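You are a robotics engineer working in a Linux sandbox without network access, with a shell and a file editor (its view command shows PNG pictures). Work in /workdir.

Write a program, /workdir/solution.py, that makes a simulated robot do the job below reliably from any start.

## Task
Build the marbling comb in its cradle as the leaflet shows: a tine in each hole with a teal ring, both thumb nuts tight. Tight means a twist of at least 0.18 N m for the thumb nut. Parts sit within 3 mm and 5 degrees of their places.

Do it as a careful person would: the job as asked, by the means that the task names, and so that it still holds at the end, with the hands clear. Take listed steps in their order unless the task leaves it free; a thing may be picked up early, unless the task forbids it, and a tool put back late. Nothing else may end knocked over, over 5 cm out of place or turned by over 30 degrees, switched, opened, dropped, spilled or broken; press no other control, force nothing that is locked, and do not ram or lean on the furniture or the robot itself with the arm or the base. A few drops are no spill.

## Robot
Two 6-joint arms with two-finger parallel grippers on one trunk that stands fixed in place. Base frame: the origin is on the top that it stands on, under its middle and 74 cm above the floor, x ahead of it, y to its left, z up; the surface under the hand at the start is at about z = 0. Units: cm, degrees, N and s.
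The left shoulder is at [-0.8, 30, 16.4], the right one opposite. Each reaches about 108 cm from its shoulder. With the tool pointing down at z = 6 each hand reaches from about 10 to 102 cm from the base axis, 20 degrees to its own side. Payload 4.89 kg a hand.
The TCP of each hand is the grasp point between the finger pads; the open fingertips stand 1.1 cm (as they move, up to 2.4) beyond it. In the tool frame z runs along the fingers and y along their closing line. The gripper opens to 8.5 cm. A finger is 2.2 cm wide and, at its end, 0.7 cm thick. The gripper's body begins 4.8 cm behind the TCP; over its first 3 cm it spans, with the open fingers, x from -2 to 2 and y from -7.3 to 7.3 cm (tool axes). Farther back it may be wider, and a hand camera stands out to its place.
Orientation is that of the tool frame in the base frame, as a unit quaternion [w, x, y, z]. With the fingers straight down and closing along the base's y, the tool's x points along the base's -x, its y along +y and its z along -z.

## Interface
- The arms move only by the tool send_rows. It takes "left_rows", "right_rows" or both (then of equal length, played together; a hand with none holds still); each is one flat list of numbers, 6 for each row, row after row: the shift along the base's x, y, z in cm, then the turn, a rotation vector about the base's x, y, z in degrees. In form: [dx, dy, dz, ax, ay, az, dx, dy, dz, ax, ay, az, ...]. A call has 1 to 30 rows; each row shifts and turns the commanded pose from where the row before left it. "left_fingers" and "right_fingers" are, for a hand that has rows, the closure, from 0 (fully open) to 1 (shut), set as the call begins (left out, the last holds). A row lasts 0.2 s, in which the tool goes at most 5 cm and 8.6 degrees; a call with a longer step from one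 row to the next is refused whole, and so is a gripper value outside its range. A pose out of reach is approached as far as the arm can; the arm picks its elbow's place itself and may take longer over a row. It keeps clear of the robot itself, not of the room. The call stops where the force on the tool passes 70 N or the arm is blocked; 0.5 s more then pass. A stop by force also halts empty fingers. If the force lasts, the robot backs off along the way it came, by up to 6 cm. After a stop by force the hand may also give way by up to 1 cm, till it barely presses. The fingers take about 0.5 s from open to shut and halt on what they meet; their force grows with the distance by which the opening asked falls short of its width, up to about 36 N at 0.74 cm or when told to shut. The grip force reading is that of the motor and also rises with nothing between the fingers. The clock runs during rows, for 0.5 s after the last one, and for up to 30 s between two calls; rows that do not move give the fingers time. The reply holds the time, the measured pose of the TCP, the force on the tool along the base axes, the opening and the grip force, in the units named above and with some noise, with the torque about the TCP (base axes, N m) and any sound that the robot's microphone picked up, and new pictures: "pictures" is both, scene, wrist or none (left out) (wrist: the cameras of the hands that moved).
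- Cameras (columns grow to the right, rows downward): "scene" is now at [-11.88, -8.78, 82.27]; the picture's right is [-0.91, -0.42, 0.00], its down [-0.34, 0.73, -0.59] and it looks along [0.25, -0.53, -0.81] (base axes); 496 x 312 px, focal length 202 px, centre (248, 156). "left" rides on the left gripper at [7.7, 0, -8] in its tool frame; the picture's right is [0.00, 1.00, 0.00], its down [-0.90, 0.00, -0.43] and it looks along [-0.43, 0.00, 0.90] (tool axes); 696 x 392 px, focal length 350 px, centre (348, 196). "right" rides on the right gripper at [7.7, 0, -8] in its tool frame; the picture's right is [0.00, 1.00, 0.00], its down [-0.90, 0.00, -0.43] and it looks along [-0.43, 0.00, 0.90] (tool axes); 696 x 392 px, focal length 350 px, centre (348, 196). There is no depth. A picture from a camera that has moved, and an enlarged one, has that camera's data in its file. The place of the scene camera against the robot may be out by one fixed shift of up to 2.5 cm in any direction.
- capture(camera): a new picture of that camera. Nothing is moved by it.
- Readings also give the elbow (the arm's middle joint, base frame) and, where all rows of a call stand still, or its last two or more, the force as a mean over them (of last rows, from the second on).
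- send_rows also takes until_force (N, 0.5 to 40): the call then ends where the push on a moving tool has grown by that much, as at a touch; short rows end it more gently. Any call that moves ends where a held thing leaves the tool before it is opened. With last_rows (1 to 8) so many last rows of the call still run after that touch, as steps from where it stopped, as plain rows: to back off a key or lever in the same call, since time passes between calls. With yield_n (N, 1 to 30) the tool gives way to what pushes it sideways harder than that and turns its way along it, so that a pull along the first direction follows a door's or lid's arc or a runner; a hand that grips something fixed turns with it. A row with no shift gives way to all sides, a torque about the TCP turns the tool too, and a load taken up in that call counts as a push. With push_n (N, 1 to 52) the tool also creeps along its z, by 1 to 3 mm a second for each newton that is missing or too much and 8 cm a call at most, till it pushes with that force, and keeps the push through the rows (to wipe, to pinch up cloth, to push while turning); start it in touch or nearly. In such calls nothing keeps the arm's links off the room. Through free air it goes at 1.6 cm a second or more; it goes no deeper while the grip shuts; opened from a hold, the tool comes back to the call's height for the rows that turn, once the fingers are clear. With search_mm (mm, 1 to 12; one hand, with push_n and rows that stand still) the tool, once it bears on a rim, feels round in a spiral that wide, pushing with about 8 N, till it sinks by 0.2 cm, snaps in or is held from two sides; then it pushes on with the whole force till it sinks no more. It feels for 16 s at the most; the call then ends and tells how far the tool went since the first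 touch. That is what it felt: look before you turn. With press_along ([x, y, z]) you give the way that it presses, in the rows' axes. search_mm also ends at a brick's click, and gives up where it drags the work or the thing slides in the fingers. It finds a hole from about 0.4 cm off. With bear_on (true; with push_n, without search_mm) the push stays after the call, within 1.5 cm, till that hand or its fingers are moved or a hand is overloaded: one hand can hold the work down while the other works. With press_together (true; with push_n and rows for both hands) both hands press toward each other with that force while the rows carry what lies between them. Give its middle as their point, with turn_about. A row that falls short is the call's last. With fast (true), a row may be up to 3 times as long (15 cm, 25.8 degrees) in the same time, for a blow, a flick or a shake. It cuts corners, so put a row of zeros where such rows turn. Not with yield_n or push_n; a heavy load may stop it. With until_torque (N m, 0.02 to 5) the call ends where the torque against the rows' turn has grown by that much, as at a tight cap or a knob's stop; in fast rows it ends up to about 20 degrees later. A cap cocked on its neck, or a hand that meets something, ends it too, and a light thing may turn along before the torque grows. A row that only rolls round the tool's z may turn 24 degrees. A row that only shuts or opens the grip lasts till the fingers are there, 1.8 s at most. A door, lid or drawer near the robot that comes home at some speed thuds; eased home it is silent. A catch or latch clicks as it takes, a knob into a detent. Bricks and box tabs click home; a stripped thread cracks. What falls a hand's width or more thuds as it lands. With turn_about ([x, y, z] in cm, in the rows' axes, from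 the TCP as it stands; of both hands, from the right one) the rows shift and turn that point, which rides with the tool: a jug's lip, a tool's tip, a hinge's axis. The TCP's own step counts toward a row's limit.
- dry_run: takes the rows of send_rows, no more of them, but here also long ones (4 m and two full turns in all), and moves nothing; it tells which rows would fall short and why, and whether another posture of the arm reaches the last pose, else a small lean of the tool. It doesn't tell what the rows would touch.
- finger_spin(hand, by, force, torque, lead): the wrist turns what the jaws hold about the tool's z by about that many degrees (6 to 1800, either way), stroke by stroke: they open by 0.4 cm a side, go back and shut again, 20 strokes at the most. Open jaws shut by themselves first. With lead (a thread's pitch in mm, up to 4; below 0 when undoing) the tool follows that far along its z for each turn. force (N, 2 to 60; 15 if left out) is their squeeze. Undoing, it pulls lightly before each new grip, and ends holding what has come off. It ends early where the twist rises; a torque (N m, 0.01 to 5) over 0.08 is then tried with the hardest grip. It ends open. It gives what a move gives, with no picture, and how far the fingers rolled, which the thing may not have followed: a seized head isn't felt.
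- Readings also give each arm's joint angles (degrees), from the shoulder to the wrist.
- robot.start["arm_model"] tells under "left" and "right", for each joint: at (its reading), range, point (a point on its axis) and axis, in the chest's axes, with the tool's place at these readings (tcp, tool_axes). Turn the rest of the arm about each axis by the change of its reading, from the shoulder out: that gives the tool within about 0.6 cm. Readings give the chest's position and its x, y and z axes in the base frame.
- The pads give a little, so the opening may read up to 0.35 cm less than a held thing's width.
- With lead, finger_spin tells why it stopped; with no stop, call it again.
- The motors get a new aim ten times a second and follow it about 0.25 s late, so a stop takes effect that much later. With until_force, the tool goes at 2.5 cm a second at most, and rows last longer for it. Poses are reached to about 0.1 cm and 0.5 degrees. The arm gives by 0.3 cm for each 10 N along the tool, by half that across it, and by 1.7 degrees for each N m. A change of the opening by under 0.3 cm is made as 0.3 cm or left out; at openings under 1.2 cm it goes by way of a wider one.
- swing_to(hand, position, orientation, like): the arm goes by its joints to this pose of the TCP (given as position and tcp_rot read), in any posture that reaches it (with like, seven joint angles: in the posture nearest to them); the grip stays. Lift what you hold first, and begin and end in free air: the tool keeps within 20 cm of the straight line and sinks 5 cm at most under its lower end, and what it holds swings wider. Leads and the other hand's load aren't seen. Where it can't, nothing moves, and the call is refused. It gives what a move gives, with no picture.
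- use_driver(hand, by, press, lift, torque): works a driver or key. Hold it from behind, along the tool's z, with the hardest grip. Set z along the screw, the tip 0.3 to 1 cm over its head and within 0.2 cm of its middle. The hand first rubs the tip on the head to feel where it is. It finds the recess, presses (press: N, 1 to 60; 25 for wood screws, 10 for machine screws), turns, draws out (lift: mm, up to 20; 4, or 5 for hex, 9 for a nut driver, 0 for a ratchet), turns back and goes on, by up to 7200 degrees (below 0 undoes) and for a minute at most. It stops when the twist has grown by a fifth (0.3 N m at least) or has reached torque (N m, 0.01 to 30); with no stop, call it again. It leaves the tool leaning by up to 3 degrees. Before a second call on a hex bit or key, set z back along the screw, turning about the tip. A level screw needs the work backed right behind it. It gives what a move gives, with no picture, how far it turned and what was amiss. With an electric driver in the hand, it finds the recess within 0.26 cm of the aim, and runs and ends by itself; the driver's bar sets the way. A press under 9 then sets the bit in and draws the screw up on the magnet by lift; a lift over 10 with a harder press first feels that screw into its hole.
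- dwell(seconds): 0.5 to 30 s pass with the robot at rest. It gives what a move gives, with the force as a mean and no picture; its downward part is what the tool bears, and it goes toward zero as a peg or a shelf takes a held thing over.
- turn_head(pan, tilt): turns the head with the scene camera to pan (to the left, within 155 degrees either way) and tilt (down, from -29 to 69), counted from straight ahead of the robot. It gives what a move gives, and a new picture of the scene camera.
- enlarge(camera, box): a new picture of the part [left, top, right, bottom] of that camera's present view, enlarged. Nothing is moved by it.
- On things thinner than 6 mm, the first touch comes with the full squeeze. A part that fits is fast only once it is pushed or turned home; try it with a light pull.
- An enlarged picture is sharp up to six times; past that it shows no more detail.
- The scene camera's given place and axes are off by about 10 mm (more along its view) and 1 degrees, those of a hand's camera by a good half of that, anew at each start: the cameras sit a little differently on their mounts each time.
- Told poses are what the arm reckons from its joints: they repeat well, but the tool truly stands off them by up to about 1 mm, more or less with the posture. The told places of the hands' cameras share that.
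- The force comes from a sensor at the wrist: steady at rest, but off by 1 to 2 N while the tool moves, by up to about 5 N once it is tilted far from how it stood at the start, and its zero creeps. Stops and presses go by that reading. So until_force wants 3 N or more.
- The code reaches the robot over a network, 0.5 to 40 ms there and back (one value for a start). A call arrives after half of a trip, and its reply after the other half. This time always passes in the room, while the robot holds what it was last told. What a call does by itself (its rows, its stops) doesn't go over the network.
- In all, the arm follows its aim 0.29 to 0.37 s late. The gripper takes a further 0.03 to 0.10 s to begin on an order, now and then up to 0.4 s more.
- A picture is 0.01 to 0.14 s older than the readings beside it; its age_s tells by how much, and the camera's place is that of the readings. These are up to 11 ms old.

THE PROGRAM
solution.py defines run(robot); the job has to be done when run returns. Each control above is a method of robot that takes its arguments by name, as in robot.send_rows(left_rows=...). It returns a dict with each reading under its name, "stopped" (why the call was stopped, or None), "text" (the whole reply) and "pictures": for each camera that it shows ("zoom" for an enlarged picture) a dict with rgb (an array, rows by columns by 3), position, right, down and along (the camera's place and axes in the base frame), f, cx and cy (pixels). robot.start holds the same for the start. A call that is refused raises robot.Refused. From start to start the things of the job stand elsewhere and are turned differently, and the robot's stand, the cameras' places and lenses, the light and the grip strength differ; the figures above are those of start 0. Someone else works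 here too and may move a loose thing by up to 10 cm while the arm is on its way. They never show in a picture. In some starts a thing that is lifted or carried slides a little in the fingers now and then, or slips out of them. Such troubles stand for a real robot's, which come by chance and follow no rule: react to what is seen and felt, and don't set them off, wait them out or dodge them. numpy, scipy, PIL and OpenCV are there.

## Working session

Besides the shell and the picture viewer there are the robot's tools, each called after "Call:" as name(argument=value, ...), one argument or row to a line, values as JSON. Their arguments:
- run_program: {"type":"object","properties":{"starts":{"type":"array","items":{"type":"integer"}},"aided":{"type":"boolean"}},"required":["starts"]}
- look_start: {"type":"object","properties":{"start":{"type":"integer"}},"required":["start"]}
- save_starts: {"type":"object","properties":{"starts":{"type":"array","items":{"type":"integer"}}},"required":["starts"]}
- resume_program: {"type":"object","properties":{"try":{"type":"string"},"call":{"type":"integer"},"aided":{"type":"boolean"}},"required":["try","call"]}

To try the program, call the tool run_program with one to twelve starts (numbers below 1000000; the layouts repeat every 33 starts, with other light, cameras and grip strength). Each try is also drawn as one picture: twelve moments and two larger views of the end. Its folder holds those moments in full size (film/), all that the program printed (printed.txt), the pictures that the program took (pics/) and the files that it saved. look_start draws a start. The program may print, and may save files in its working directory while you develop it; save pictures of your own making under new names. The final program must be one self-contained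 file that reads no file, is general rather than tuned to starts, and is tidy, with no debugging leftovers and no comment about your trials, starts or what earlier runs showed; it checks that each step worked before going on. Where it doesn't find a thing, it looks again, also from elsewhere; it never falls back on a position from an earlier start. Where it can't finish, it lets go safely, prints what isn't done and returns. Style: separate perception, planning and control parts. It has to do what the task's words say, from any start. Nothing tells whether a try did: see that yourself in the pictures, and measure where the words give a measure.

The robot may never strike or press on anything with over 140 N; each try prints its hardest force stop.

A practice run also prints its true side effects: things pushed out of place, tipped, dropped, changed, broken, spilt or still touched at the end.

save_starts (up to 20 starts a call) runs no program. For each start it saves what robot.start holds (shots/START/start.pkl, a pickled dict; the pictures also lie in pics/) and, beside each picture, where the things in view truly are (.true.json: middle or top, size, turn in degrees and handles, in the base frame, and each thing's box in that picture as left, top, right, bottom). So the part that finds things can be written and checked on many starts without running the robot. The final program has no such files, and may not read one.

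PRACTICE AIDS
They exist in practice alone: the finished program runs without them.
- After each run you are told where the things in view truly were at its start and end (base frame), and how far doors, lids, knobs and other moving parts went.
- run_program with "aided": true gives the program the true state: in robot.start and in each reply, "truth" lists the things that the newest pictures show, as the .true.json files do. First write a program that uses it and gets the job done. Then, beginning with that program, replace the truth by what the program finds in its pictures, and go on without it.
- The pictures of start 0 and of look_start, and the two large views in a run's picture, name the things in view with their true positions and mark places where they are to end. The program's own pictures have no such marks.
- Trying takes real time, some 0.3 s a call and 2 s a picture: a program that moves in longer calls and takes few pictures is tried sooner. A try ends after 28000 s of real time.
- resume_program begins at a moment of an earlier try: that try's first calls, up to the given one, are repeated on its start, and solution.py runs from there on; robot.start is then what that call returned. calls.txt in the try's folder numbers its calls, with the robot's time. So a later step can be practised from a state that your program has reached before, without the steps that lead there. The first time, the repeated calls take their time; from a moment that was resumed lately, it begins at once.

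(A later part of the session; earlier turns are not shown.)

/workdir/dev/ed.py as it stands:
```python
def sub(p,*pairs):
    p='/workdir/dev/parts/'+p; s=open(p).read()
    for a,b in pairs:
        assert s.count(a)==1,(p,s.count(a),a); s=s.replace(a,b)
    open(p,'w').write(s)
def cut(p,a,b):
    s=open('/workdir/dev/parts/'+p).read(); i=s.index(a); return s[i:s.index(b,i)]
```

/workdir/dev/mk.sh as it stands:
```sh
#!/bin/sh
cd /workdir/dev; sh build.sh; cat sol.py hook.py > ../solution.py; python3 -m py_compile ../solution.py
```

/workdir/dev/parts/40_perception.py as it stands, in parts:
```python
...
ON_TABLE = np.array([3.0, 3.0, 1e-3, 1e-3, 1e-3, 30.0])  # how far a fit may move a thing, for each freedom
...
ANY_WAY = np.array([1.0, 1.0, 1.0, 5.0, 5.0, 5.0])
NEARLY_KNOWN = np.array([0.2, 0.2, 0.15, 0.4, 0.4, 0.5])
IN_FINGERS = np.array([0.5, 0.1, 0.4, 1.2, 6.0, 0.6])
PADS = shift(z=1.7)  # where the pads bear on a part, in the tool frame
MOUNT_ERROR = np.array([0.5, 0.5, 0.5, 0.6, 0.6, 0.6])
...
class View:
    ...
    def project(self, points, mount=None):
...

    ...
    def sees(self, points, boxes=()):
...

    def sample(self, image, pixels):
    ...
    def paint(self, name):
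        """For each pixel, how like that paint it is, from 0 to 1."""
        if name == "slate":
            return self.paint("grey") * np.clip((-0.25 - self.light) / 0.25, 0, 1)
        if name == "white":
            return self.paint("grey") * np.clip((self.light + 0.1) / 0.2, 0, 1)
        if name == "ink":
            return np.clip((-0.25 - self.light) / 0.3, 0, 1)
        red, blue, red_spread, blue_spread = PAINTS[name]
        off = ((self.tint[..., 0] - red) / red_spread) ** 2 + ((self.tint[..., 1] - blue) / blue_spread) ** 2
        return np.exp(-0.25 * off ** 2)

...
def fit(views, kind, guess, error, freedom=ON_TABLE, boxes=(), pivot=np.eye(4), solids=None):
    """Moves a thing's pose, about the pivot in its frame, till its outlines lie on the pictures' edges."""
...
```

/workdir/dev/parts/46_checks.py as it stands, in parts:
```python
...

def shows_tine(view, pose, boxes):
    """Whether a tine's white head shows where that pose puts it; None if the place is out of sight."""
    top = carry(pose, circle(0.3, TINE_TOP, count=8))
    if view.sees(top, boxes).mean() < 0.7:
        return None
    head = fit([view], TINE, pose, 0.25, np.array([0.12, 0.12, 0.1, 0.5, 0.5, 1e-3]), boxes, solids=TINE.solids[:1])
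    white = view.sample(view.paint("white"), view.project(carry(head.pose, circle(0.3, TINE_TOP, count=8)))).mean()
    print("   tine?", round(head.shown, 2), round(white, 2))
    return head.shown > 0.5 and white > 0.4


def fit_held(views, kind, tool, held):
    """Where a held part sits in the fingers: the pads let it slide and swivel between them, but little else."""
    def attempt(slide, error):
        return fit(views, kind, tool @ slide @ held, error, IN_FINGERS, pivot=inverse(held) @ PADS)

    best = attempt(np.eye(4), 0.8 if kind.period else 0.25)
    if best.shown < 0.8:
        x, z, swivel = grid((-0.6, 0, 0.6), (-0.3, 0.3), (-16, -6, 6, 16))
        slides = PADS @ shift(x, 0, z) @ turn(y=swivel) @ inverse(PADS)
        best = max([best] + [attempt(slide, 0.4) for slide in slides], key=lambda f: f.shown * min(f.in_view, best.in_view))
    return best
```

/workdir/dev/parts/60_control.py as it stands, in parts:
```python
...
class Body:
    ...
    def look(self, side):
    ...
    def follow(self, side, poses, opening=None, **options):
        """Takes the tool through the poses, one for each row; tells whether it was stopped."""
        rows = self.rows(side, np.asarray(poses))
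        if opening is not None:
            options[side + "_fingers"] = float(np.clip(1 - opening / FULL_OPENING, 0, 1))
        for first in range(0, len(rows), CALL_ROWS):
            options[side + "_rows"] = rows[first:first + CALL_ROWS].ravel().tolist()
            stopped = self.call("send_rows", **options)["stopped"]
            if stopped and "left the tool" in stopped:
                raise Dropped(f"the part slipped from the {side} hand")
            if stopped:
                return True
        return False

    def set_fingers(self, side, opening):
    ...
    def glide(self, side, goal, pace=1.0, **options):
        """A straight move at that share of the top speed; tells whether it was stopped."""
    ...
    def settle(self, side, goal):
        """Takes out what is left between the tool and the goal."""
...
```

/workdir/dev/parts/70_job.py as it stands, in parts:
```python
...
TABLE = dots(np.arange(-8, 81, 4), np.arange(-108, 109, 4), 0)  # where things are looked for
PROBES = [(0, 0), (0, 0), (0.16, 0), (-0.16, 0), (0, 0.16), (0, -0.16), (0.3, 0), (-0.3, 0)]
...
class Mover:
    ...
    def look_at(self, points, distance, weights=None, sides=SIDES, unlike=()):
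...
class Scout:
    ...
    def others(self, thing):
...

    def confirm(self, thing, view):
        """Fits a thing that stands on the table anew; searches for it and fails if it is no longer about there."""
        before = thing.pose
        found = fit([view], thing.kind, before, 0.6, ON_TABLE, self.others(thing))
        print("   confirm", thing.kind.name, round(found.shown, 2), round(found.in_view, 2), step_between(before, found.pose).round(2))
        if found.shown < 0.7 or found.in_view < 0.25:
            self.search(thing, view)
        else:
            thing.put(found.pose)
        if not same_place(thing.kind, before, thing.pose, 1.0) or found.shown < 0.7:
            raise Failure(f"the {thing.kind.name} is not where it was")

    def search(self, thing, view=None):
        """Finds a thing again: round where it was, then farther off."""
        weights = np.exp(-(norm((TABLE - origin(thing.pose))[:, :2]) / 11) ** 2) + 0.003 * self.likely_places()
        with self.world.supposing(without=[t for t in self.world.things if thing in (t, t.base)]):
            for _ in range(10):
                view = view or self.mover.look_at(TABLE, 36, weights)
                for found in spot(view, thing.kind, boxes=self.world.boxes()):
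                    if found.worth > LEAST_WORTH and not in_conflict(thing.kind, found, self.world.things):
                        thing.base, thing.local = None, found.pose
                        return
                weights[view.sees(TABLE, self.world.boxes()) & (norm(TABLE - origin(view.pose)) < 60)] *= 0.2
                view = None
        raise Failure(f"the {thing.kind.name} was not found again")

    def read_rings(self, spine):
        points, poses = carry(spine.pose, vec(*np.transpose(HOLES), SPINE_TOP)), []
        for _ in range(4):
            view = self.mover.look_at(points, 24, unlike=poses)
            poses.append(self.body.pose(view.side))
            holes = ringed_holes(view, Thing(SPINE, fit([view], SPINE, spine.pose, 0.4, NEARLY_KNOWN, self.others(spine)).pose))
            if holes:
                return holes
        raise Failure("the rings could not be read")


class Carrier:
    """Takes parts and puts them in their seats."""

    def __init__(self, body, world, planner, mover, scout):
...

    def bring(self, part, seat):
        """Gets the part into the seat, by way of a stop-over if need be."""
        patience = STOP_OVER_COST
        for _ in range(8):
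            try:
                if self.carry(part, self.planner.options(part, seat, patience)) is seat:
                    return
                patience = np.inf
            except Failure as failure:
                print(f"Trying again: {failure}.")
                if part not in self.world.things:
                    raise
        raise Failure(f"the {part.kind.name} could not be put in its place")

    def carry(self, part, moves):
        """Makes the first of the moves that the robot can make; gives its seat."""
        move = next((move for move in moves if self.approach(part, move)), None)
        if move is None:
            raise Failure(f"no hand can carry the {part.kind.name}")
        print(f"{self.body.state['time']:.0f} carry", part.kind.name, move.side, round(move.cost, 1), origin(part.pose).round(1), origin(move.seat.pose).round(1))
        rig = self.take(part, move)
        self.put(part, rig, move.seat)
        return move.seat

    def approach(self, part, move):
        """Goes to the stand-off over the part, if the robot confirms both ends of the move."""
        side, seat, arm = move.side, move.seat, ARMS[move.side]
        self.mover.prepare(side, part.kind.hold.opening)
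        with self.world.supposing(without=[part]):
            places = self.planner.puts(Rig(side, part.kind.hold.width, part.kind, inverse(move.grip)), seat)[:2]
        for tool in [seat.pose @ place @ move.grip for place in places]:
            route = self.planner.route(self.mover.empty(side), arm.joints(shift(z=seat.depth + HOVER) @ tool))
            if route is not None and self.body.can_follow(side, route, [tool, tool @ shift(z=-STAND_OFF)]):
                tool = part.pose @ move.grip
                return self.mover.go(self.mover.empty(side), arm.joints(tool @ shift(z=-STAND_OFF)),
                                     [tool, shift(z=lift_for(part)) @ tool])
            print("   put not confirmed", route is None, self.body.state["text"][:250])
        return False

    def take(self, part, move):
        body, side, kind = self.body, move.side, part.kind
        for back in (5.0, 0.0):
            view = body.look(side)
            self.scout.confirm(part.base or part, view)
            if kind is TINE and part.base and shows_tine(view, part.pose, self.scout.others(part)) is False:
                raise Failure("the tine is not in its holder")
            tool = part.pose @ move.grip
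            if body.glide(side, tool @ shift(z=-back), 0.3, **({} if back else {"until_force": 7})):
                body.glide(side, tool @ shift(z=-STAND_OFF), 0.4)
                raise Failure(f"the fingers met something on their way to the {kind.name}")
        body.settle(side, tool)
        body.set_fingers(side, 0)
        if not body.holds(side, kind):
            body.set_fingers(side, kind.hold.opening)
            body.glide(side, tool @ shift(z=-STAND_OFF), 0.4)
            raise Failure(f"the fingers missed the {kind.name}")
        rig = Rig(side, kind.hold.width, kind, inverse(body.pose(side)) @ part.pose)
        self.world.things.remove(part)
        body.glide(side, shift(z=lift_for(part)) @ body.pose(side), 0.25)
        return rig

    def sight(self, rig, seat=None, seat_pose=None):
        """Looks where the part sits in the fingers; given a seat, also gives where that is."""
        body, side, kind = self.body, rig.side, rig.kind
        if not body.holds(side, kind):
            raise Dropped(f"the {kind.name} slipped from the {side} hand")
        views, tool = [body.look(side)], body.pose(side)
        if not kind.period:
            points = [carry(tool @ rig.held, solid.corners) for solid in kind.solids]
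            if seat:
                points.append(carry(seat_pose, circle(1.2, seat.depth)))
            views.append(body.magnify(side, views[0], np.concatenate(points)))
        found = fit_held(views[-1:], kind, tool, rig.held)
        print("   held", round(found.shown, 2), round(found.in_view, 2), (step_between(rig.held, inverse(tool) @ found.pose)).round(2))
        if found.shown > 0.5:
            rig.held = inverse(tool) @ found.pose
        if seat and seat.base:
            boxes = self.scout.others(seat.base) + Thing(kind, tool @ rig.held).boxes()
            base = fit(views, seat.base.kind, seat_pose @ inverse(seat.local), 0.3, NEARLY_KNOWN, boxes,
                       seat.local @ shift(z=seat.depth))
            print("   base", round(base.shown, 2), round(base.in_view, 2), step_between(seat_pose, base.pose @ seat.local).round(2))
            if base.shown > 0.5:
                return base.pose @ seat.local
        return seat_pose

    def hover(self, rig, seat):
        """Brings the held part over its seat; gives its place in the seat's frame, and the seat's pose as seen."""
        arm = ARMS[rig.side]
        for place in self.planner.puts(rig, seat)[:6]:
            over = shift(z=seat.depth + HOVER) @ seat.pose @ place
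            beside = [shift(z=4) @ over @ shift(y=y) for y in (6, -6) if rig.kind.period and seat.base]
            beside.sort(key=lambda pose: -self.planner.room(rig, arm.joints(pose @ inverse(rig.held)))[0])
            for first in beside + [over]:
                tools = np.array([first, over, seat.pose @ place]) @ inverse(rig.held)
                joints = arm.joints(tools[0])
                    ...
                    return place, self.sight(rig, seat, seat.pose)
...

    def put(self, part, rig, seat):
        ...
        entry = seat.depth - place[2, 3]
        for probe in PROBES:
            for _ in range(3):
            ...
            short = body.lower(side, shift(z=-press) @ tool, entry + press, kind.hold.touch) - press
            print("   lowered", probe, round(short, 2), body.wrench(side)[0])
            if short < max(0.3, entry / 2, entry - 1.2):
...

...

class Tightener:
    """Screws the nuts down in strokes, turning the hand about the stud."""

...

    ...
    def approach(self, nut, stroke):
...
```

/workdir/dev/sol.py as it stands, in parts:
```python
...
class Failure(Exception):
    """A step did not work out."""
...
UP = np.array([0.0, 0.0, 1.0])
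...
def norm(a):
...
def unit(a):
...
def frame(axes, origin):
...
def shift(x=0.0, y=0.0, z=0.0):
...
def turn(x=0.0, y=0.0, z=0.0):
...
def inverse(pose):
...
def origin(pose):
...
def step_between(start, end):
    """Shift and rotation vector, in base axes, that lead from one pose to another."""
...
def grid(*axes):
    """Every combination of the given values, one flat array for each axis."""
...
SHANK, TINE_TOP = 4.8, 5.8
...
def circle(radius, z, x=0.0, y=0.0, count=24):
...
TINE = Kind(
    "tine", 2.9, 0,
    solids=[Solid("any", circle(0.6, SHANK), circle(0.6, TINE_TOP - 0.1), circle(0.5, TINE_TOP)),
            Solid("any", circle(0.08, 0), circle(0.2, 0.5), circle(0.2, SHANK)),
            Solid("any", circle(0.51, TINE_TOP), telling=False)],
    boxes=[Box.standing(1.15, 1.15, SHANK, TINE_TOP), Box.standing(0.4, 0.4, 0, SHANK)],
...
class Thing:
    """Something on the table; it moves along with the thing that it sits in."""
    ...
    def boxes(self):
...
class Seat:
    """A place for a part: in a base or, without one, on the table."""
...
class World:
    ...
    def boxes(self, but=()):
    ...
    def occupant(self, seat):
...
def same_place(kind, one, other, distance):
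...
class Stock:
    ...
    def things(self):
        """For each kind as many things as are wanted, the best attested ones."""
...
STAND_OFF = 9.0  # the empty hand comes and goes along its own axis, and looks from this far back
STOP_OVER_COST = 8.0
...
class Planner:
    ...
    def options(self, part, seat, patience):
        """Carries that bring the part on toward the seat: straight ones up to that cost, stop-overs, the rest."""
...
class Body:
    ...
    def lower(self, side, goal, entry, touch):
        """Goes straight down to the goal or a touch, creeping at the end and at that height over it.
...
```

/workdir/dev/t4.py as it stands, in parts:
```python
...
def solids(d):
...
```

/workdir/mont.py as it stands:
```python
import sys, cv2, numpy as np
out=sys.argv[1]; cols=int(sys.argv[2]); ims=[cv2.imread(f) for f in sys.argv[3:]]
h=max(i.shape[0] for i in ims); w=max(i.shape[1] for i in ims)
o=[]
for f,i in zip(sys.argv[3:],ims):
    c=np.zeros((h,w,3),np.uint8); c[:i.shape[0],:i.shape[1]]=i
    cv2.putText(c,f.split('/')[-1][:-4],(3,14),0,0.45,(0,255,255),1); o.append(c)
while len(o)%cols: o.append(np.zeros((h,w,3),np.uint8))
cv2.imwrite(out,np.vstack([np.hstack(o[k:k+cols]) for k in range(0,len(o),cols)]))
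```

View /workdir/runs/017_start4/film.png

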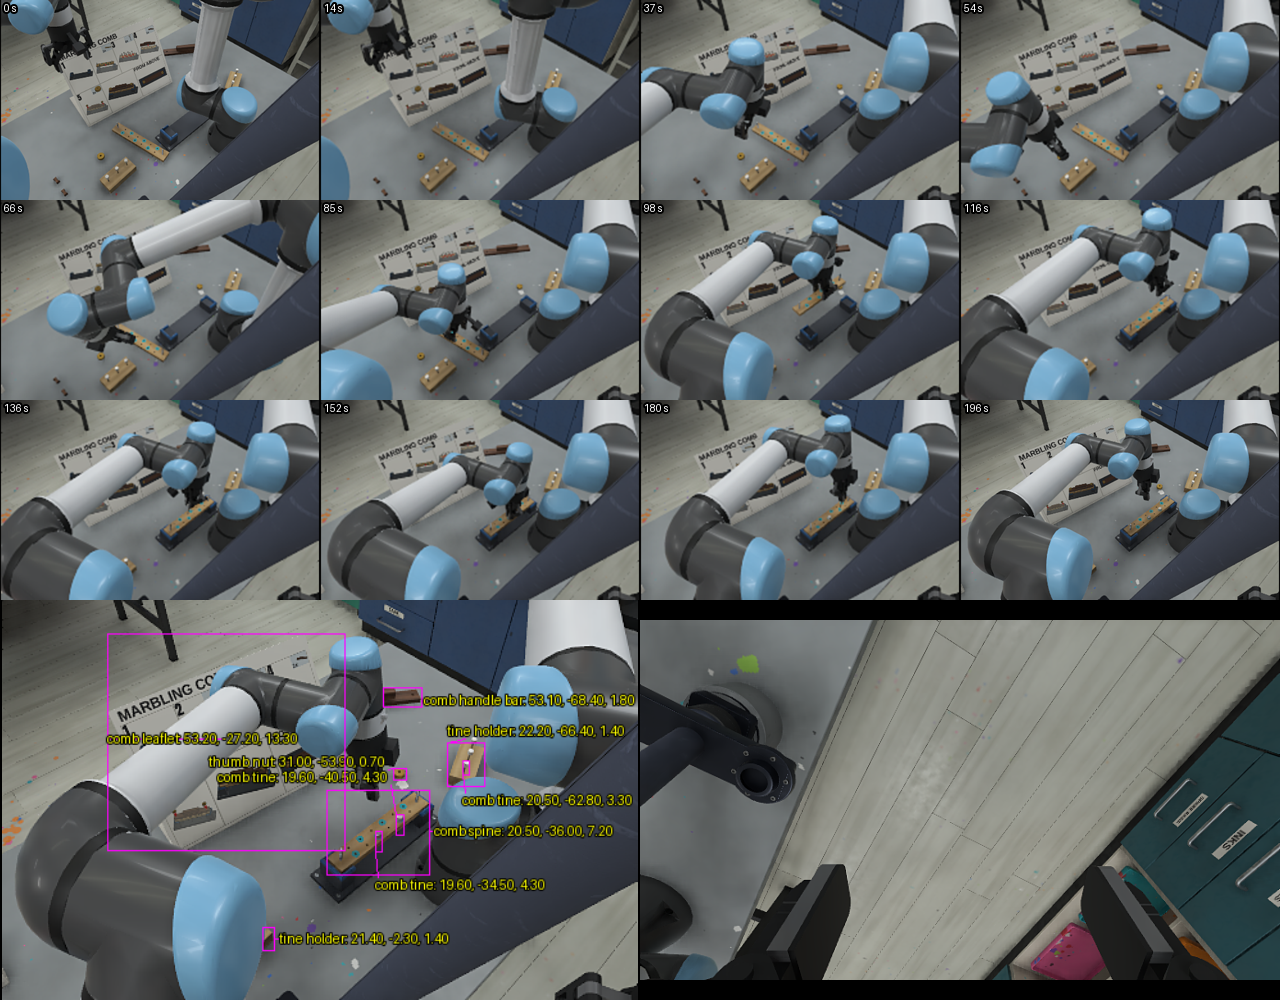

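```bash
cd /workdir; python3 mont.py pics/m.png 2 runs/017_start4/pics/{151_zoom,162_zoom,161_left}.png $(ls runs/017_start2/pics/*.png | tail -1); cat > dev/rec.py <<'E'
import pickle, numpy as np
class Rec:
    """wraps the robot, keeps the readings of each picture"""
    def __init__(s,robot): s._r=robot; s.start=robot.start; s.Refused=robot.Refused; s.log=[]; s.n=0; s.out=open('trace.txt','w',buffering=1); s.state={k:v for k,v in robot.start.items() if k not in('pictures','arm_model')}; s.first=dict(s.state)
    def __getattr__(s,name):
        f=getattr(s._r,name)
        def g(**k):
            s.n+=1; r=f(**k); s.state.update({a:b for a,b in r.items() if a!='pictures'}); st=s.state
            if name in('capture','enlarge'): s.log.append((name,k['camera'],dict(s.state)))
            line=f"{s.n} {st['time']:.1f} {name}"
            for side in('left','right'):
                if side+'_rows' in k and name=='send_rows':
                    R=np.reshape(k[side+'_rows'],(-1,6))
                    line+=f" {side[0]} n{len(R)} d{R.sum(0).round(2).tolist()} {({a:round(b,2) for a,b in k.items() if 'rows' not in a}) or ''} p{st[side+'_position']} F{st[side+'_ft_force']} T{st[side+'_ft_torque']} o{st[side+'_opening']} g{st[side+'_grip_force']} {(r['stopped'] or '')[-45:]}"
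            snd=[l for l in r['text'].split('\n') if 'sound' in l.lower() or 'heard' in l.lower()]
            s.out.write(line.replace(', ',' ')+(' '+' '.join(snd)[:80] if snd else '')+'\n')
            return r
        return g
    def save(s): pickle.dump((s.first,s.log),open('states.pkl','wb'))
E
```

```text
(no output)
```

View /workdir/pics/m.png

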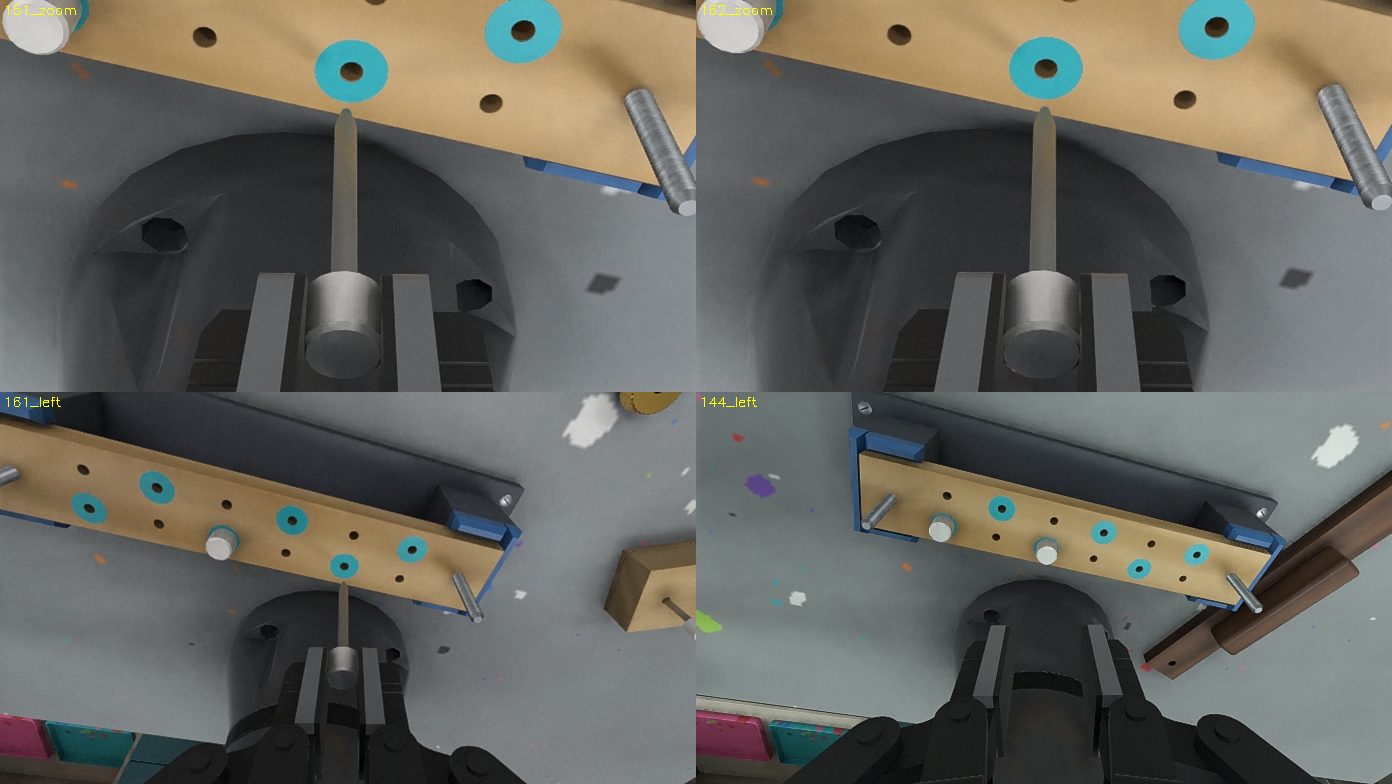

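```bash
cd /workdir/dev; python3 - <<'E'
from ed import *
P='46_checks.py'
s=open('parts/'+P).read()
s=s[:s.index('def shows_tine')]+'''def shows_tine(view, pose, boxes):
    """Whether a tine's bare metal head shows where that pose puts it; None if the place is out of sight."""
    inside = np.concatenate([circle(0.3, z, count=8) for z in (SHANK + 0.3, TINE_TOP)])
    if view.sees(carry(pose, inside), boxes).mean() < 0.7:
        return None
    head = fit([view], TINE, pose, 0.25, np.array([0.12, 0.12, 0.1, 0.5, 0.5, 1e-3]), boxes, solids=TINE.solids[:1])
    pixels = view.project(carry(head.pose, inside))
    grey, light = view.sample(view.paint("grey"), pixels).mean(), view.sample(view.light, pixels).mean()
    print("   tine?", round(head.shown, 2), round(grey, 2), round(light, 2))
    return grey > 0.6 and head.shown + min(abs(light), 0.3) > 0.6


def fit_held(view, kind, tool, held):
    """Where a held part sits in the fingers: about as before, or else slid and swivelled between the pads."""
    across = unit(held[1, :3] * [1, 1, 0])
    pivot = frame(np.stack([np.cross(across, UP), across, UP], 1), carry(inverse(held), [PADS])[0])

    def attempt(slide, error, freedom):
        return fit([view], kind, tool @ held @ pivot @ slide @ inverse(pivot), error, freedom, pivot=pivot)

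    snug = attempt(np.eye(4), 0.25, AS_GRIPPED)
    change = step_between(tool @ held @ pivot, snug.pose @ pivot)
    if not kind.period and snug.shown > 0.8 and norm(change[:3]) < 0.25 and norm(change[3:]) < 3:
        return snug
    best = attempt(np.eye(4), 0.8 if kind.period else 0.3, SLID)
    if best.shown < 0.8:
        x, z, swivel = grid((-0.6, 0, 0.6), (-0.4, 0.2), (-16, -6, 6, 16))
        fits = [best] + [attempt(slide, 0.4, SLID) for slide in shift(x, 0, z) @ turn(y=swivel)]
        best = max(fits, key=lambda f: f.shown * min(f.in_view, fits[0].in_view))
    return best


'''
open('parts/'+P,'w').write(s)
sub('40_perception.py',("IN_FINGERS = np.array([0.5, 0.1, 0.4, 1.2, 6.0, 0.6])\nPADS = shift(z=1.7)","AS_GRIPPED = np.array([0.12, 0.1, 0.015, 1.2, 1.2, 0.6])\nSLID = np.array([0.5, 0.1, 0.3, 1.2, 6.0, 0.6])\nPADS = (0, 0, 1.7)"),
('''        if name == "white":
            return self.paint("grey") * np.clip((self.light + 0.1) / 0.2, 0, 1)
''',''))
P='70_job.py'
sub(P,(cut(P,"    def confirm(self, thing, view):","    def search("),'''    def confirm(self, thing, view):
        """Fits a thing that stands loose anew; searches for it and fails if it is no longer about there."""
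        before = thing.pose
        found = fit([view], thing.kind, before, 0.6, ON_TABLE, self.others(thing))
        print("   confirm", thing.kind.name, round(found.shown, 2), round(found.in_view, 2), step_between(before, found.pose).round(2))
        if found.shown < 0.7 or found.in_view < 0.25:
            self.search(thing, origin(before), view)
        else:
            thing.put(found.pose)
        if not same_place(thing.kind, before, thing.pose, 1.0) or found.shown < 0.7:
            raise Failure(f"the {thing.kind.name} is not where it was")

    def as_seen(self, views, seat, guess, boxes=()):
        """The seat's pose by these pictures of its base, which takes out their camera's own small errors."""
        if seat.base is None:
            return guess
        base = fit(views, seat.base.kind, guess @ inverse(seat.local), 0.3, NEARLY_KNOWN,
                   self.others(seat.base) + list(boxes), seat.local @ shift(z=seat.depth))
        print("   base", round(base.shown, 2), round(base.in_view, 2), step_between(guess, base.pose @ seat.local).round(2))
        return base.pose @ seat.local if base.shown > 0.5 else guess

    def sits(self, part, view):
        """Whether the picture shows the part where the world has it."""
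        pose = self.as_seen([view], Seat(part.base, part.local), part.pose)
        if part.kind is TINE and part.base:
            return shows_tine(view, pose, self.others(part))
        found = fit([view], part.kind, pose, 0.5, ANY_WAY * (1 if part.kind.period else 0.2), self.others(part))
        ends = [(x * part.kind.size * 0.8, 0, 0) for x in (-1, 1)] if part.kind.period else [(0, 0, 0.7)]
        off = norm(carry(found.pose, ends) - carry(pose, ends)).max()
        print("   seated", round(found.shown, 2), round(found.in_view, 2), step_between(pose, found.pose).round(2), round(off, 2))
        return found.shown > 0.55 and off < 0.45

    def find(self, part, seats, near):
        """Finds a part whose place is in doubt: in one of the seats, or else lying about near that point."""
        if part not in self.world.things:
            self.world.things.append(part)
        for seat in seats:
            part.base, part.local = seat.base, seat.local
            if self.sits(part, self.mover.look_at(carry(part.pose, np.concatenate([s.corners for s in part.kind.solids[:1]])), 24)):
                return
        self.search(part, near)

'''),
("def search(self, thing, view=None):","def search(self, thing, near, view=None):"),
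("round where it was, then","round that point, then"),
("(TABLE - origin(thing.pose))[:, :2]","(TABLE - near)[:, :2]"),
(cut(P,"    def bring(self, part, seat):","    def approach(self, part, move):"),'''    def bring(self, part, seat):
        """Gets the part into the seat, by way of a stop-over if need be."""
        patience = STOP_OVER_COST
        for _ in range(8):
            if self.carry(part, self.planner.options(part, seat, patience)):
                patience = np.inf
            if self.world.occupant(seat) is part:
                return
        raise Failure(f"the {part.kind.name} could not be put in its place")

    def carry(self, part, moves):
        """Makes the first of the moves that the robot can make, and tells whether it went as planned.

        If not, the part is left lying and the world knows where.
        """
        move = next((move for move in moves if self.approach(part, move)), None)
        if move is None:
            raise Failure(f"no hand can carry the {part.kind.name}")
        print(f"{self.body.state['time']:.0f} carry", part.kind.name, move.side, round(move.cost, 1), origin(part.pose).round(1), origin(move.seat.pose).round(1))
        source = Seat(part.base, part.local)
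        try:
            rig = self.take(part, move)
            self.put(part, rig, move.seat)
            return True
        except Dropped as failure:
            print(f"Trying again, as {failure}.")
            near = origin(self.body.pose(move.side))
            self.let_go(move.side, part.kind)
            self.scout.find(part, [seat for seat in (move.seat, source) if norm((origin(seat.pose) - near)[:2]) < 6], near)
        except Failure as failure:
            print(f"Trying again, as {failure}.")
            if part not in self.world.things:
                raise
        return False

    def let_go(self, side, kind):
        self.body.set_fingers(side, kind.hold.opening)
        self.body.glide(side, self.body.pose(side) @ shift(z=-STAND_OFF), 0.3)

'''),
(cut(P,"        for back in (5.0, 0.0):","        body.settle(side, tool)\n"),'''        for back in (5.0, 0.0):
            view = body.look(side)
            self.scout.confirm(part.base or part, view)
            pose = self.scout.as_seen([view], Seat(part.base, part.local), part.pose)
            if kind is TINE and part.base and shows_tine(view, pose, self.scout.others(part)) is False:
                raise Failure("the tine is not in its holder")
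            tool = pose @ move.grip
            if body.glide(side, tool @ shift(z=-back), 0.3, **({} if back else {"until_force": 7})):
                body.glide(side, tool @ shift(z=-STAND_OFF), 0.4)
                raise Failure(f"the fingers met something on their way to the {kind.name}")
'''),
('''            body.set_fingers(side, kind.hold.opening)
            body.glide(side, tool @ shift(z=-STAND_OFF), 0.4)
''','''            self.let_go(side, kind)
'''),
("inverse(body.pose(side)) @ part.pose)","inverse(body.pose(side)) @ pose)"),
("fit_held(views[-1:],","fit_held(views[-1],"),
(cut(P,"        if seat and seat.base:\n            boxes","    def hover("),'''        return self.scout.as_seen(views, seat, seat_pose, Thing(kind, tool @ rig.held).boxes()) if seat else seat_pose

'''),
(cut(P,"        for probe in PROBES:","            press = "),'''        for along, across in PROBES:
            closing = unit(body.pose(side)[:3, 1] * [1, 1, 0])
            probe = shift(*(along * np.cross(closing, UP) + across * closing))
            for _ in range(3):
                tool = probe @ target @ place @ inverse(rig.held)
                body.settle(side, shift(z=entry + 1.5) @ tool)
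                target = self.sight(rig, None if kind.period else seat, target)
                tool, before = probe @ target @ place @ inverse(rig.held), tool
                if norm(carry(tool @ rig.held, [(0, 0, 0)]) - carry(before @ rig.held, [(0, 0, 0)])) < 0.15:
                    break
            body.settle(side, shift(z=entry + 1.5) @ tool)
'''),
('print("   lowered", probe,','print("   lowered", along, across,'),
(cut(P,"        body.set_fingers(side, kind.hold.opening)\n        part.base","class Tightener"),'''        self.let_go(side, kind)
        part.base, part.local = seat.base, seat.local @ shift(z=-place[2, 3]) @ place
        self.world.things.append(part)
        if not self.scout.sits(part, body.look(side)):
            self.scout.find(part, [Seat(part.base, part.local)], origin(part.pose))


'''))
sub('60_control.py',('''            if stopped and "left the tool" in stopped:''','''            if stopped and "left the tool" in stopped and not opening:'''))
E
sh mk.sh
```

```text
(no output)
```

Call:
run_program(
  starts=[2,7],
)

```text
start 2: the program ran to its end; ended at 282 s after 189 calls; force stops 0; side effects: none; picture: runs/018_start2/film.png
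truly, at the start (base frame, cm): comb spine middle [27.7, -20.9, 2.4], turned -19.0 degrees; comb tine middle [29.5, -1.1, 3.3], turned -126.0 degrees; comb tine middle [30.4, -71.4, 3.3], turned -76.0 degrees; comb tine middle [31.5, -75.3, 3.3], turned -76.0 degrees; comb tine middle [32.7, -79.1, 3.3], turned -76.0 degrees; comb handle bar middle [17.2, -59.6, 1.8], turned -24.0 degrees; thumb nut middle [49.1, -12.3, 0.7], turned 134.0 degrees; thumb nut middle [35.8, -54.7, 0.7], turned -70.0 degrees; tine holder middle [31.6, -75.3, 1.4], turned -74.0 degrees; tine holder middle [27.0, -4.2, 1.4], turned -128.0 degrees; walnut bow tie middle [34.0, 9.5, 0.7], turned 8.0 degrees; walnut bow tie middle [28.5, 9.5, 0.7], turned 3.0 degrees; walnut bow tie middle [23.0, 9.5, 0.7], turned -6.0 degrees; walnut bow tie middle [17.5, 9.5, 0.7], turned 4.0 degrees; short frame bar middle [23.0, 19.1, 0.9], turned -3.0 degrees
truly, at the end (base frame, cm): comb spine middle [20.5, -41.0, 7.2], turned -90.0 degrees; comb tine middle [19.7, -45.4, 4.3], turned -45.0 degrees; comb tine middle [19.6, -39.4, 4.3], turned 47.0 degrees; comb tine middle [19.7, -33.5, 4.3], turned -74.0 degrees; comb handle bar middle [17.2, -59.6, 1.8], turned -24.0 degrees; thumb nut middle [49.1, -12.3, 0.7], turned 134.0 degrees; frame leaflet middle [51.9, 45.0, 13.3], turned -90.0 degrees; short frame bar middle [23.0, 27.1, 0.9], turned 3.0 degrees; walnut bow tie middle [34.0, 9.5, 0.7], turned 8.0 degrees; short frame bar middle [23.0, 19.1, 0.9], turned -3.0 degrees; walnut bow tie middle [28.5, 9.5, 0.7], turned 3.0 degrees
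.01 -0.23 -0.07  0.1   0.18 -0.01]
   seated 0.69 0.84 [ 0.   -0.03 -0.04 -0.12 -0.08  0.03] 0.06
152 carry tine left 0.5 [24.4 -7.3  0.4] [ 19.6 -33.4   1.4]
   confirm tine holder 0.78 1.0 [ 0.   -0.13 -0.   -0.   -0.   -0.12]
   base 1.0 1.0 [ 0.06  0.01 -0.15  0.03  0.16 -0.02]
   tine? 1.0 1.0 0.38
   confirm tine holder 0.74 1.0 [ 0.03 -0.02 -0.   -0.   -0.    0.01]
   base 0.98 1.0 [ 0.07  0.01 -0.15  0.06  0.19 -0.  ]
   tine? 0.9 0.99 0.27
   held 0.92 0.83 [-0.01  0.01 -0.01 -0.04  0.96 -0.  ]
   held 0.92 0.83 [ 0.01 -0.   -0.    0.05  0.05 -0.  ]
   base 0.66 0.59 [-0.03 -0.24 -0.14  0.02  0.13  0.09]
   held 0.93 0.83 [ 0.02  0.   -0.   -0.06  0.05 -0.01]
   base 0.75 0.54 [ 0.01 -0.   -0.02 -0.02  0.01 -0.02]
   lowered 0 0 -0.01 [ 0.2 -1.1 -0.4]
   base 0.84 0.83 [-0.   -0.22 -0.14  0.04  0.08  0.06]
   tine? 0.93 1.0 0.35
187 carry tine left 0.6 [26.9 -4.3  0.4] [ 19.6 -39.4   1.4]
   confirm tine holder 1.0 0.96 [ 0.02  0.16 -0.   -0.   -0.   -0.14]
   base 1.0 0.97 [ 0.04  0.02 -0.13 -0.09 -0.2   0.07]
   tine? 1.0 0.98 0.36
   confirm tine holder 0.99 0.93 [ 0.02  0.04 -0.   -0.   -0.   -0.02]
   base 1.0 0.93 [ 0.03  0.01 -0.11  0.09 -0.    0.13]
   tine? 1.0 0.98 0.31
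   held 0.91 0.79 [ 0.   -0.   -0.01  1.7   0.16 -0.34]
   held 0.97 0.82 [-0.05 -0.08  0.    0.09  0.18 -0.03]
   base 0.96 0.85 [-0.14 -0.25 -0.1   0.08 -0.21  0.1 ]
   held 0.97 0.83 [ 0.06 -0.02 -0.02 -0.08 -0.06  0.01]
   base 0.99 0.82 [ 0.02  0.   -0.    0.   -0.05 -0.01]
   lowered 0 0 -0.02 [-0.6 -1.2 -0.8]
   base 0.9 0.86 [-0.12 -0.28 -0.1   0.07 -0.23  0.11]
   tine? 1.0 0.99 0.36
225 carry tine left 1.2 [29.5 -1.   0.4] [ 19.5 -45.4   1.4]
   confirm tine holder 0.97 0.95 [-0.11 -0.11 -0.    0.   -0.    0.2 ]
   base 0.99 0.95 [-0.08  0.01 -0.11  0.1  -0.08 -0.05]
   tine? 1.0 0.99 0.29
   confirm tine holder 0.95 0.95 [-0.05 -0.02 -0.    0.   -0.    0.05]
   base 0.99 0.96 [-0.07  0.02 -0.1   0.07 -0.11 -0.1 ]
   tine? 1.0 0.99 0.27
   held 0.94 0.83 [-0.05 -0.02  0.    1.07  0.87 -0.44]
   held 0.94 0.84 [ 0.04 -0.03 -0.02  0.02  0.06 -0.01]
   base 0.99 0.52 [-0.13 -0.29 -0.08  0.14 -0.14  0.03]
   held 0.97 0.85 [ 0.   -0.02 -0.01 -0.04  0.06 -0.  ]
   base 0.98 0.52 [-0.02  0.02  0.03 -0.01 -0.03  0.04]
   lowered 0 0 0.03 [-0.4 -1.  -0.8]
   base 0.99 0.69 [-0.14 -0.24 -0.07  0.16 -0.13  0.07]
   tine? 0.93 0.98 0.27
Stopped, as the right arm was stopped on its way. Not done: set the tines, lay the handle bar, fasten the nuts.
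END 281.7 cpu 45.25572711

start 7: the program ran to its end; ended at 538 s after 516 calls; force stops 0; side effects: none; picture: runs/018_start7/film.png
truly, at the start (base frame, cm): comb spine middle [33.2, -44.5, 2.4], turned 111.0 degrees; comb tine middle [30.7, -63.1, 3.3], turned -105.0 degrees; comb tine middle [29.8, -67.0, 3.3], turned -105.0 degrees; comb tine middle [29.0, -70.9, 3.3], turned -105.0 degrees; comb handle bar middle [12.7, -70.7, 1.8], turned 128.0 degrees; thumb nut middle [37.6, -23.2, 0.7], turned 93.0 degrees; thumb nut middle [41.2, -68.5, 0.7], turned -62.0 degrees; tine holder middle [33.5, -8.7, 1.4], turned -82.0 degrees; comb leaflet middle [54.1, -27.6, 13.3], turned -89.0 degrees; tine holder middle [29.8, -67.0, 1.4], turned -103.0 degrees
truly, at the end (base frame, cm): comb spine middle [20.5, -36.0, 7.2], turned 90.0 degrees; comb tine middle [21.4, -43.6, 4.3], turned 18.0 degrees; comb tine middle [19.7, -40.5, 4.3], turned -12.0 degrees; comb tine middle [19.6, -34.5, 4.3], turned 75.0 degrees; comb tine middle [21.4, -37.6, 4.3], turned -155.0 degrees; comb tine middle [19.7, -28.6, 4.3], turned 48.0 degrees; comb tine middle [21.4, -31.6, 4.3], turned -106.0 degrees; comb handle bar middle [20.6, -36.1, 9.0], turned -90.0 degrees; thumb nut middle [37.6, -23.2, 0.7], turned 93.0 degrees; frame leaflet middle [51.9, 50.0, 13.3], turned -90.0 degrees; short frame bar middle [23.0, 32.1, 0.9], turned 3.0 degrees; short frame bar middle [23.0, 24.1, 0.9], turned -3.0 degrees
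0.06]
   confirm handle bar 1.0 0.69 [-0.03  0.04 -0.   -0.   -0.   -0.01]
   held 0.87 0.33 [ 0.03  0.09 -0.04 -0.39 -0.07  0.1 ]
   held 0.76 0.31 [-0.17 -0.24  0.12  0.28  0.1  -0.1 ]
   base 0.93 0.26 [-0.09  0.01  0.    0.08  0.01  0.18]
   held 0.82 0.31 [-0.04 -0.04  0.04  0.07  0.12  0.07]
   lowered 0 0 2.39 [-2.2  1.6  2.4]
   held 0.82 0.31 [ 0.06 -0.   -0.04 -0.24 -0.06 -0.02]
   lowered 0 0 2.38 [-1.2  0.8  0.1]
   held 0.86 0.31 [-0.07 -0.    0.04  0.23  0.15 -0.04]
   lowered 0.16 0 -0.02 [-1.6  0.9  3.7]
   base 0.0 0.0 [ 0.01 -0.    0.    0.    0.    0.01]
   seated 0.95 0.71 [-0.08 -0.22 -0.07  0.32  0.06  0.02] 0.27
391 carry thumb nut right 2.2 [ 41.2 -68.6   0. ] [ 20.4 -46.4   9. ]
   confirm thumb nut 0.71 1.0 [-0.02  0.04  0.    0.   -0.   -1.74]
   confirm thumb nut 0.69 1.0 [-0.05 -0.03  0.    0.   -0.    5.08]
Trying again, as the thumb nut was not found again.
412 carry thumb nut right 2.0 [ 41.1 -68.6   0. ] [ 20.4 -46.4   9. ]
   confirm thumb nut 0.71 1.0 [-0.02 -0.02  0.    0.   -0.    8.92]
   confirm thumb nut 0.7 1.0 [ 0.04  0.01  0.    0.   -0.   14.25]
Trying again, as the thumb nut was not found again.
432 carry thumb nut right 2.0 [ 41.1 -68.6   0. ] [ 20.4 -46.4   9. ]
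   confirm thumb nut 0.62 1.0 [ 0.02 -0.04  0.    0.    0.   -4.94]
Trying again, as the thumb nut was not found again.
451 carry thumb nut right 2.0 [ 41.1 -68.6   0. ] [ 20.4 -46.4   9. ]
   confirm thumb nut 0.71 1.0 [ 0.    0.02  0.    0.   -0.    6.29]
   confirm thumb nut 0.66 0.91 [-0.02 -0.02  0.   -0.   -0.   14.57]
Trying again, as the thumb nut was not found again.
470 carry thumb nut right 2.0 [ 41.1 -68.6   0. ] [ 20.4 -46.4   9. ]
   confirm thumb nut 0.71 1.0 [ 0.03  0.    0.    0.   -0.   -1.42]
Trying again, as the fingers met something on their way to the thumb nut.
475 carry thumb nut right 1.9 [ 41.1 -68.6   0. ] [ 20.4 -46.4   9. ]
   confirm thumb nut 0.68 1.0 [-0.01  0.02  0.    0.   -0.    8.  ]
Trying again, as the thumb nut was not found again.
494 carry thumb nut right 2.0 [ 41.1 -68.6   0. ] [ 20.4 -46.4   9. ]
   confirm thumb nut 0.68 1.0 [-0.01 -0.    0.    0.   -0.    9.04]
Trying again, as the thumb nut was not found again.
513 carry thumb nut right 2.0 [ 41.1 -68.6   0. ] [ 20.4 -46.4   9. ]
   confirm thumb nut 0.68 1.0 [-0.02 -0.01  0.    0.   -0.    8.87]
Trying again, as the thumb nut was not found again.
Stopped, as the thumb nut could not be put in its place. Not done: fasten the nuts.
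END 537.6 cpu 57.116368369
```

```bash
cd /workdir; cat > dev/hook.py <<'E'


_run = run
def run(robot):
    import sys, traceback, pickle, time, builtins
    sys.path.insert(0, '/workdir/dev')
    from rec import Rec
    np.set_printoptions(suppress=True, linewidth=200, precision=2)
    robot = Rec(robot)
    def dev_print(*a):
        line = ' '.join(map(str, a))
        robot.out.write('## ' + line + '\n')
        if not line.startswith('   ') and not line[:1].isdigit():
            builtins.print(f"[{robot.n}] {line}")
    _run.__globals__['print'] = dev_print
    try:
        _run(robot)
    except Exception:
        dev_print(traceback.format_exc()[-900:])
    dev_print('END', robot.state['time'], 'cpu', round(time.process_time()))
    robot.save()
E
tail -9 runs/018_start2/trace.txt | cut -c1-260; head -12 runs/018_start2/printed.txt; echo; grep -n "until_force': 7" runs/018_start7/trace.txt | tail -1 | cut -c1-260; grep -v "^   " runs/018_start7/printed.txt | head -12; grep "lowered\|mount" runs/018_start7/printed.txt
```

```text
181 261.9 send_rows l n23 d[21.26 71.97 19.16 29.09 4.3 147.83]  p[43.97 28.64 36.71] F[0.2 -0.5 0.0] T[0.1 -0.01 -0.01] o2.43 g0.1 
182 263.2 send_rows r n1 d[0.0 0.0 0.0 0.0 0.0 0.0] {'right_fingers': 0.72} p[-24.62 -15.77 36.6] F[0.3 0.3 0.3] T[-0.04 0.04 0.0] o2.43 g0.1 
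183 263.2 dry_run
184 263.2 dry_run
185 270.6 send_rows r n30 d[68.79 -35.31 -13.97 -14.31 -13.46 -213.85]  p[44.16 -50.98 22.69] F[0.2 0.2 0.4] T[-0.02 0.03 -0.02] o2.43 g0.0 
186 272.4 send_rows r n9 d[-9.41 -22.05 -6.5 -9.44 -1.83 -52.78]  p[39.23 -66.94 18.19] F[0.4 0.0 -0.4] T[0.0 0.08 -0.03] o2.43 g0.0 ); the commanded pose is now the measured one
187 272.4 dry_run
188 279.6 send_rows r n30 d[-45.25 49.64 20.32 18.38 15.99 217.26]  p[-6.06 -17.34 38.46] F[0.4 0.0 -0.4] T[0.02 0.04 -0.01] o2.43 g0.0 
189 281.7 send_rows r n7 d[-18.61 1.55 -1.84 0.0 -0.0 33.24]  p[-24.6 -15.76 36.59] F[0.4 0.2 0.5] T[-0.02 0.05 -0.01] o2.43 g0.1 
   no way False right hand would fall short: row 8, 9, 10, 11, 12, 13, 14, 15, 16, 17, 18 (row 8: the arm would meet the other arm; short by 3.4 cm and 5.0 degrees; another posture of the arm reaches the last pose)
   mount right [-0.22  0.04  0.32 -0.76  0.05  0.15] 0.04
   mount right [-0.17  0.04  0.31 -0.77 -0.01  0.13] 0.034
   mount left [-0.15  0.02  0.15 -0.07 -0.06  0.44] 0.054
   mount left [ 0.06  0.42  0.28  0.4  -0.29  0.37] 0.043
115 carry spine left 2.9 [ 27.6 -20.8   0. ] [ 20.5 -40.9   4.8]
   confirm spine 1.0 0.84 [ 0.06 -0.09 -0.    0.    0.    0.01]
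   confirm spine 1.0 0.81 [ 0.01  0.03 -0.    0.    0.   -0.01]
   held 1.0 0.49 [-0.08  0.06  0.09  0.09 -0.05  0.05]
   held 0.95 0.49 [-0.03 -0.02  0.06  0.11  0.07 -0.02]
   base 0.94 0.13 [ 0.02 -0.27 -0.04  0.11  0.03  0.02]
   held 0.97 0.49 [ 0.02  0.   -0.   -0.08  0.03  0.03]

245:245 334.9 send_rows r n6 d[-1.75 2.16 -4.23 0.01 0.09 0.03] {'until_force': 7} p[13.08 -71.35 4.34] F[1.0 -1.9 -0.8] T[0.25 0.14 -0.01] o4.24 g0.0 
78 carry spine left 1.1 [ 33.2 -44.5   0. ] [ 20.5 -36.    4.8]
113 carry tine left 0.4 [ 34.1 -12.7   0.4] [ 19.6 -34.5   1.4]
147 carry tine left 0.6 [33.4 -8.8  0.4] [ 19.6 -40.5   1.4]
183 carry tine left 0.7 [33.  -4.8  0.4] [ 21.3 -43.5   1.4]
228 carry tine right 1.2 [ 29.7 -67.1   0.4] [ 19.6 -28.5   1.4]
262 carry tine right 0.8 [ 28.8 -71.    0.4] [ 21.4 -31.5   1.4]
296 carry tine right 1.1 [ 30.6 -63.2   0.4] [ 21.4 -37.5   1.4]
330 carry handle bar right 2.1 [ 12.5 -70.7   0. ] [ 20.5 -36.    7.2]
391 carry thumb nut right 2.2 [ 41.2 -68.6   0. ] [ 20.4 -46.4   9. ]
Trying again, as the thumb nut was not found again.
412 carry thumb nut right 2.0 [ 41.1 -68.6   0. ] [ 20.4 -46.4   9. ]
Trying again, as the thumb nut was not found again.
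   mount left [-0.57 -0.04 -1.    0.2   0.52 -0.1 ] 0.08
   mount left [-0.7   0.02 -0.95  0.24  0.66 -0.21] 0.037
   mount right [ 0.13  0.37  1.18  0.44 -0.22  0.31] 0.056
   mount right [ 0.2   0.14  1.13  0.23 -0.31  0.43] 0.041
   lowered 0 0 -0.0 [ 0.6 -0.2 -0.2]
   lowered 0 0 -0.06 [-0.1  0.1  0.5]
   lowered 0 0 0.02 [-0.4 -0.1  1.5]
   lowered 0 0 -0.04 [ 0.3 -0.7  0.5]
   lowered 0 0 0.03 [-0.9  0.5 -0.4]
   lowered 0 0 -0.0 [-0.5  0.6 -0.6]
   lowered 0 0 0.28 [-1.2  0.1 -1. ]
   lowered 0 0 2.39 [-2.2  1.6  2.4]
   lowered 0 0 2.38 [-1.2  0.8  0.1]
   lowered 0.16 0 -0.02 [-1.6  0.9  3.7]
```

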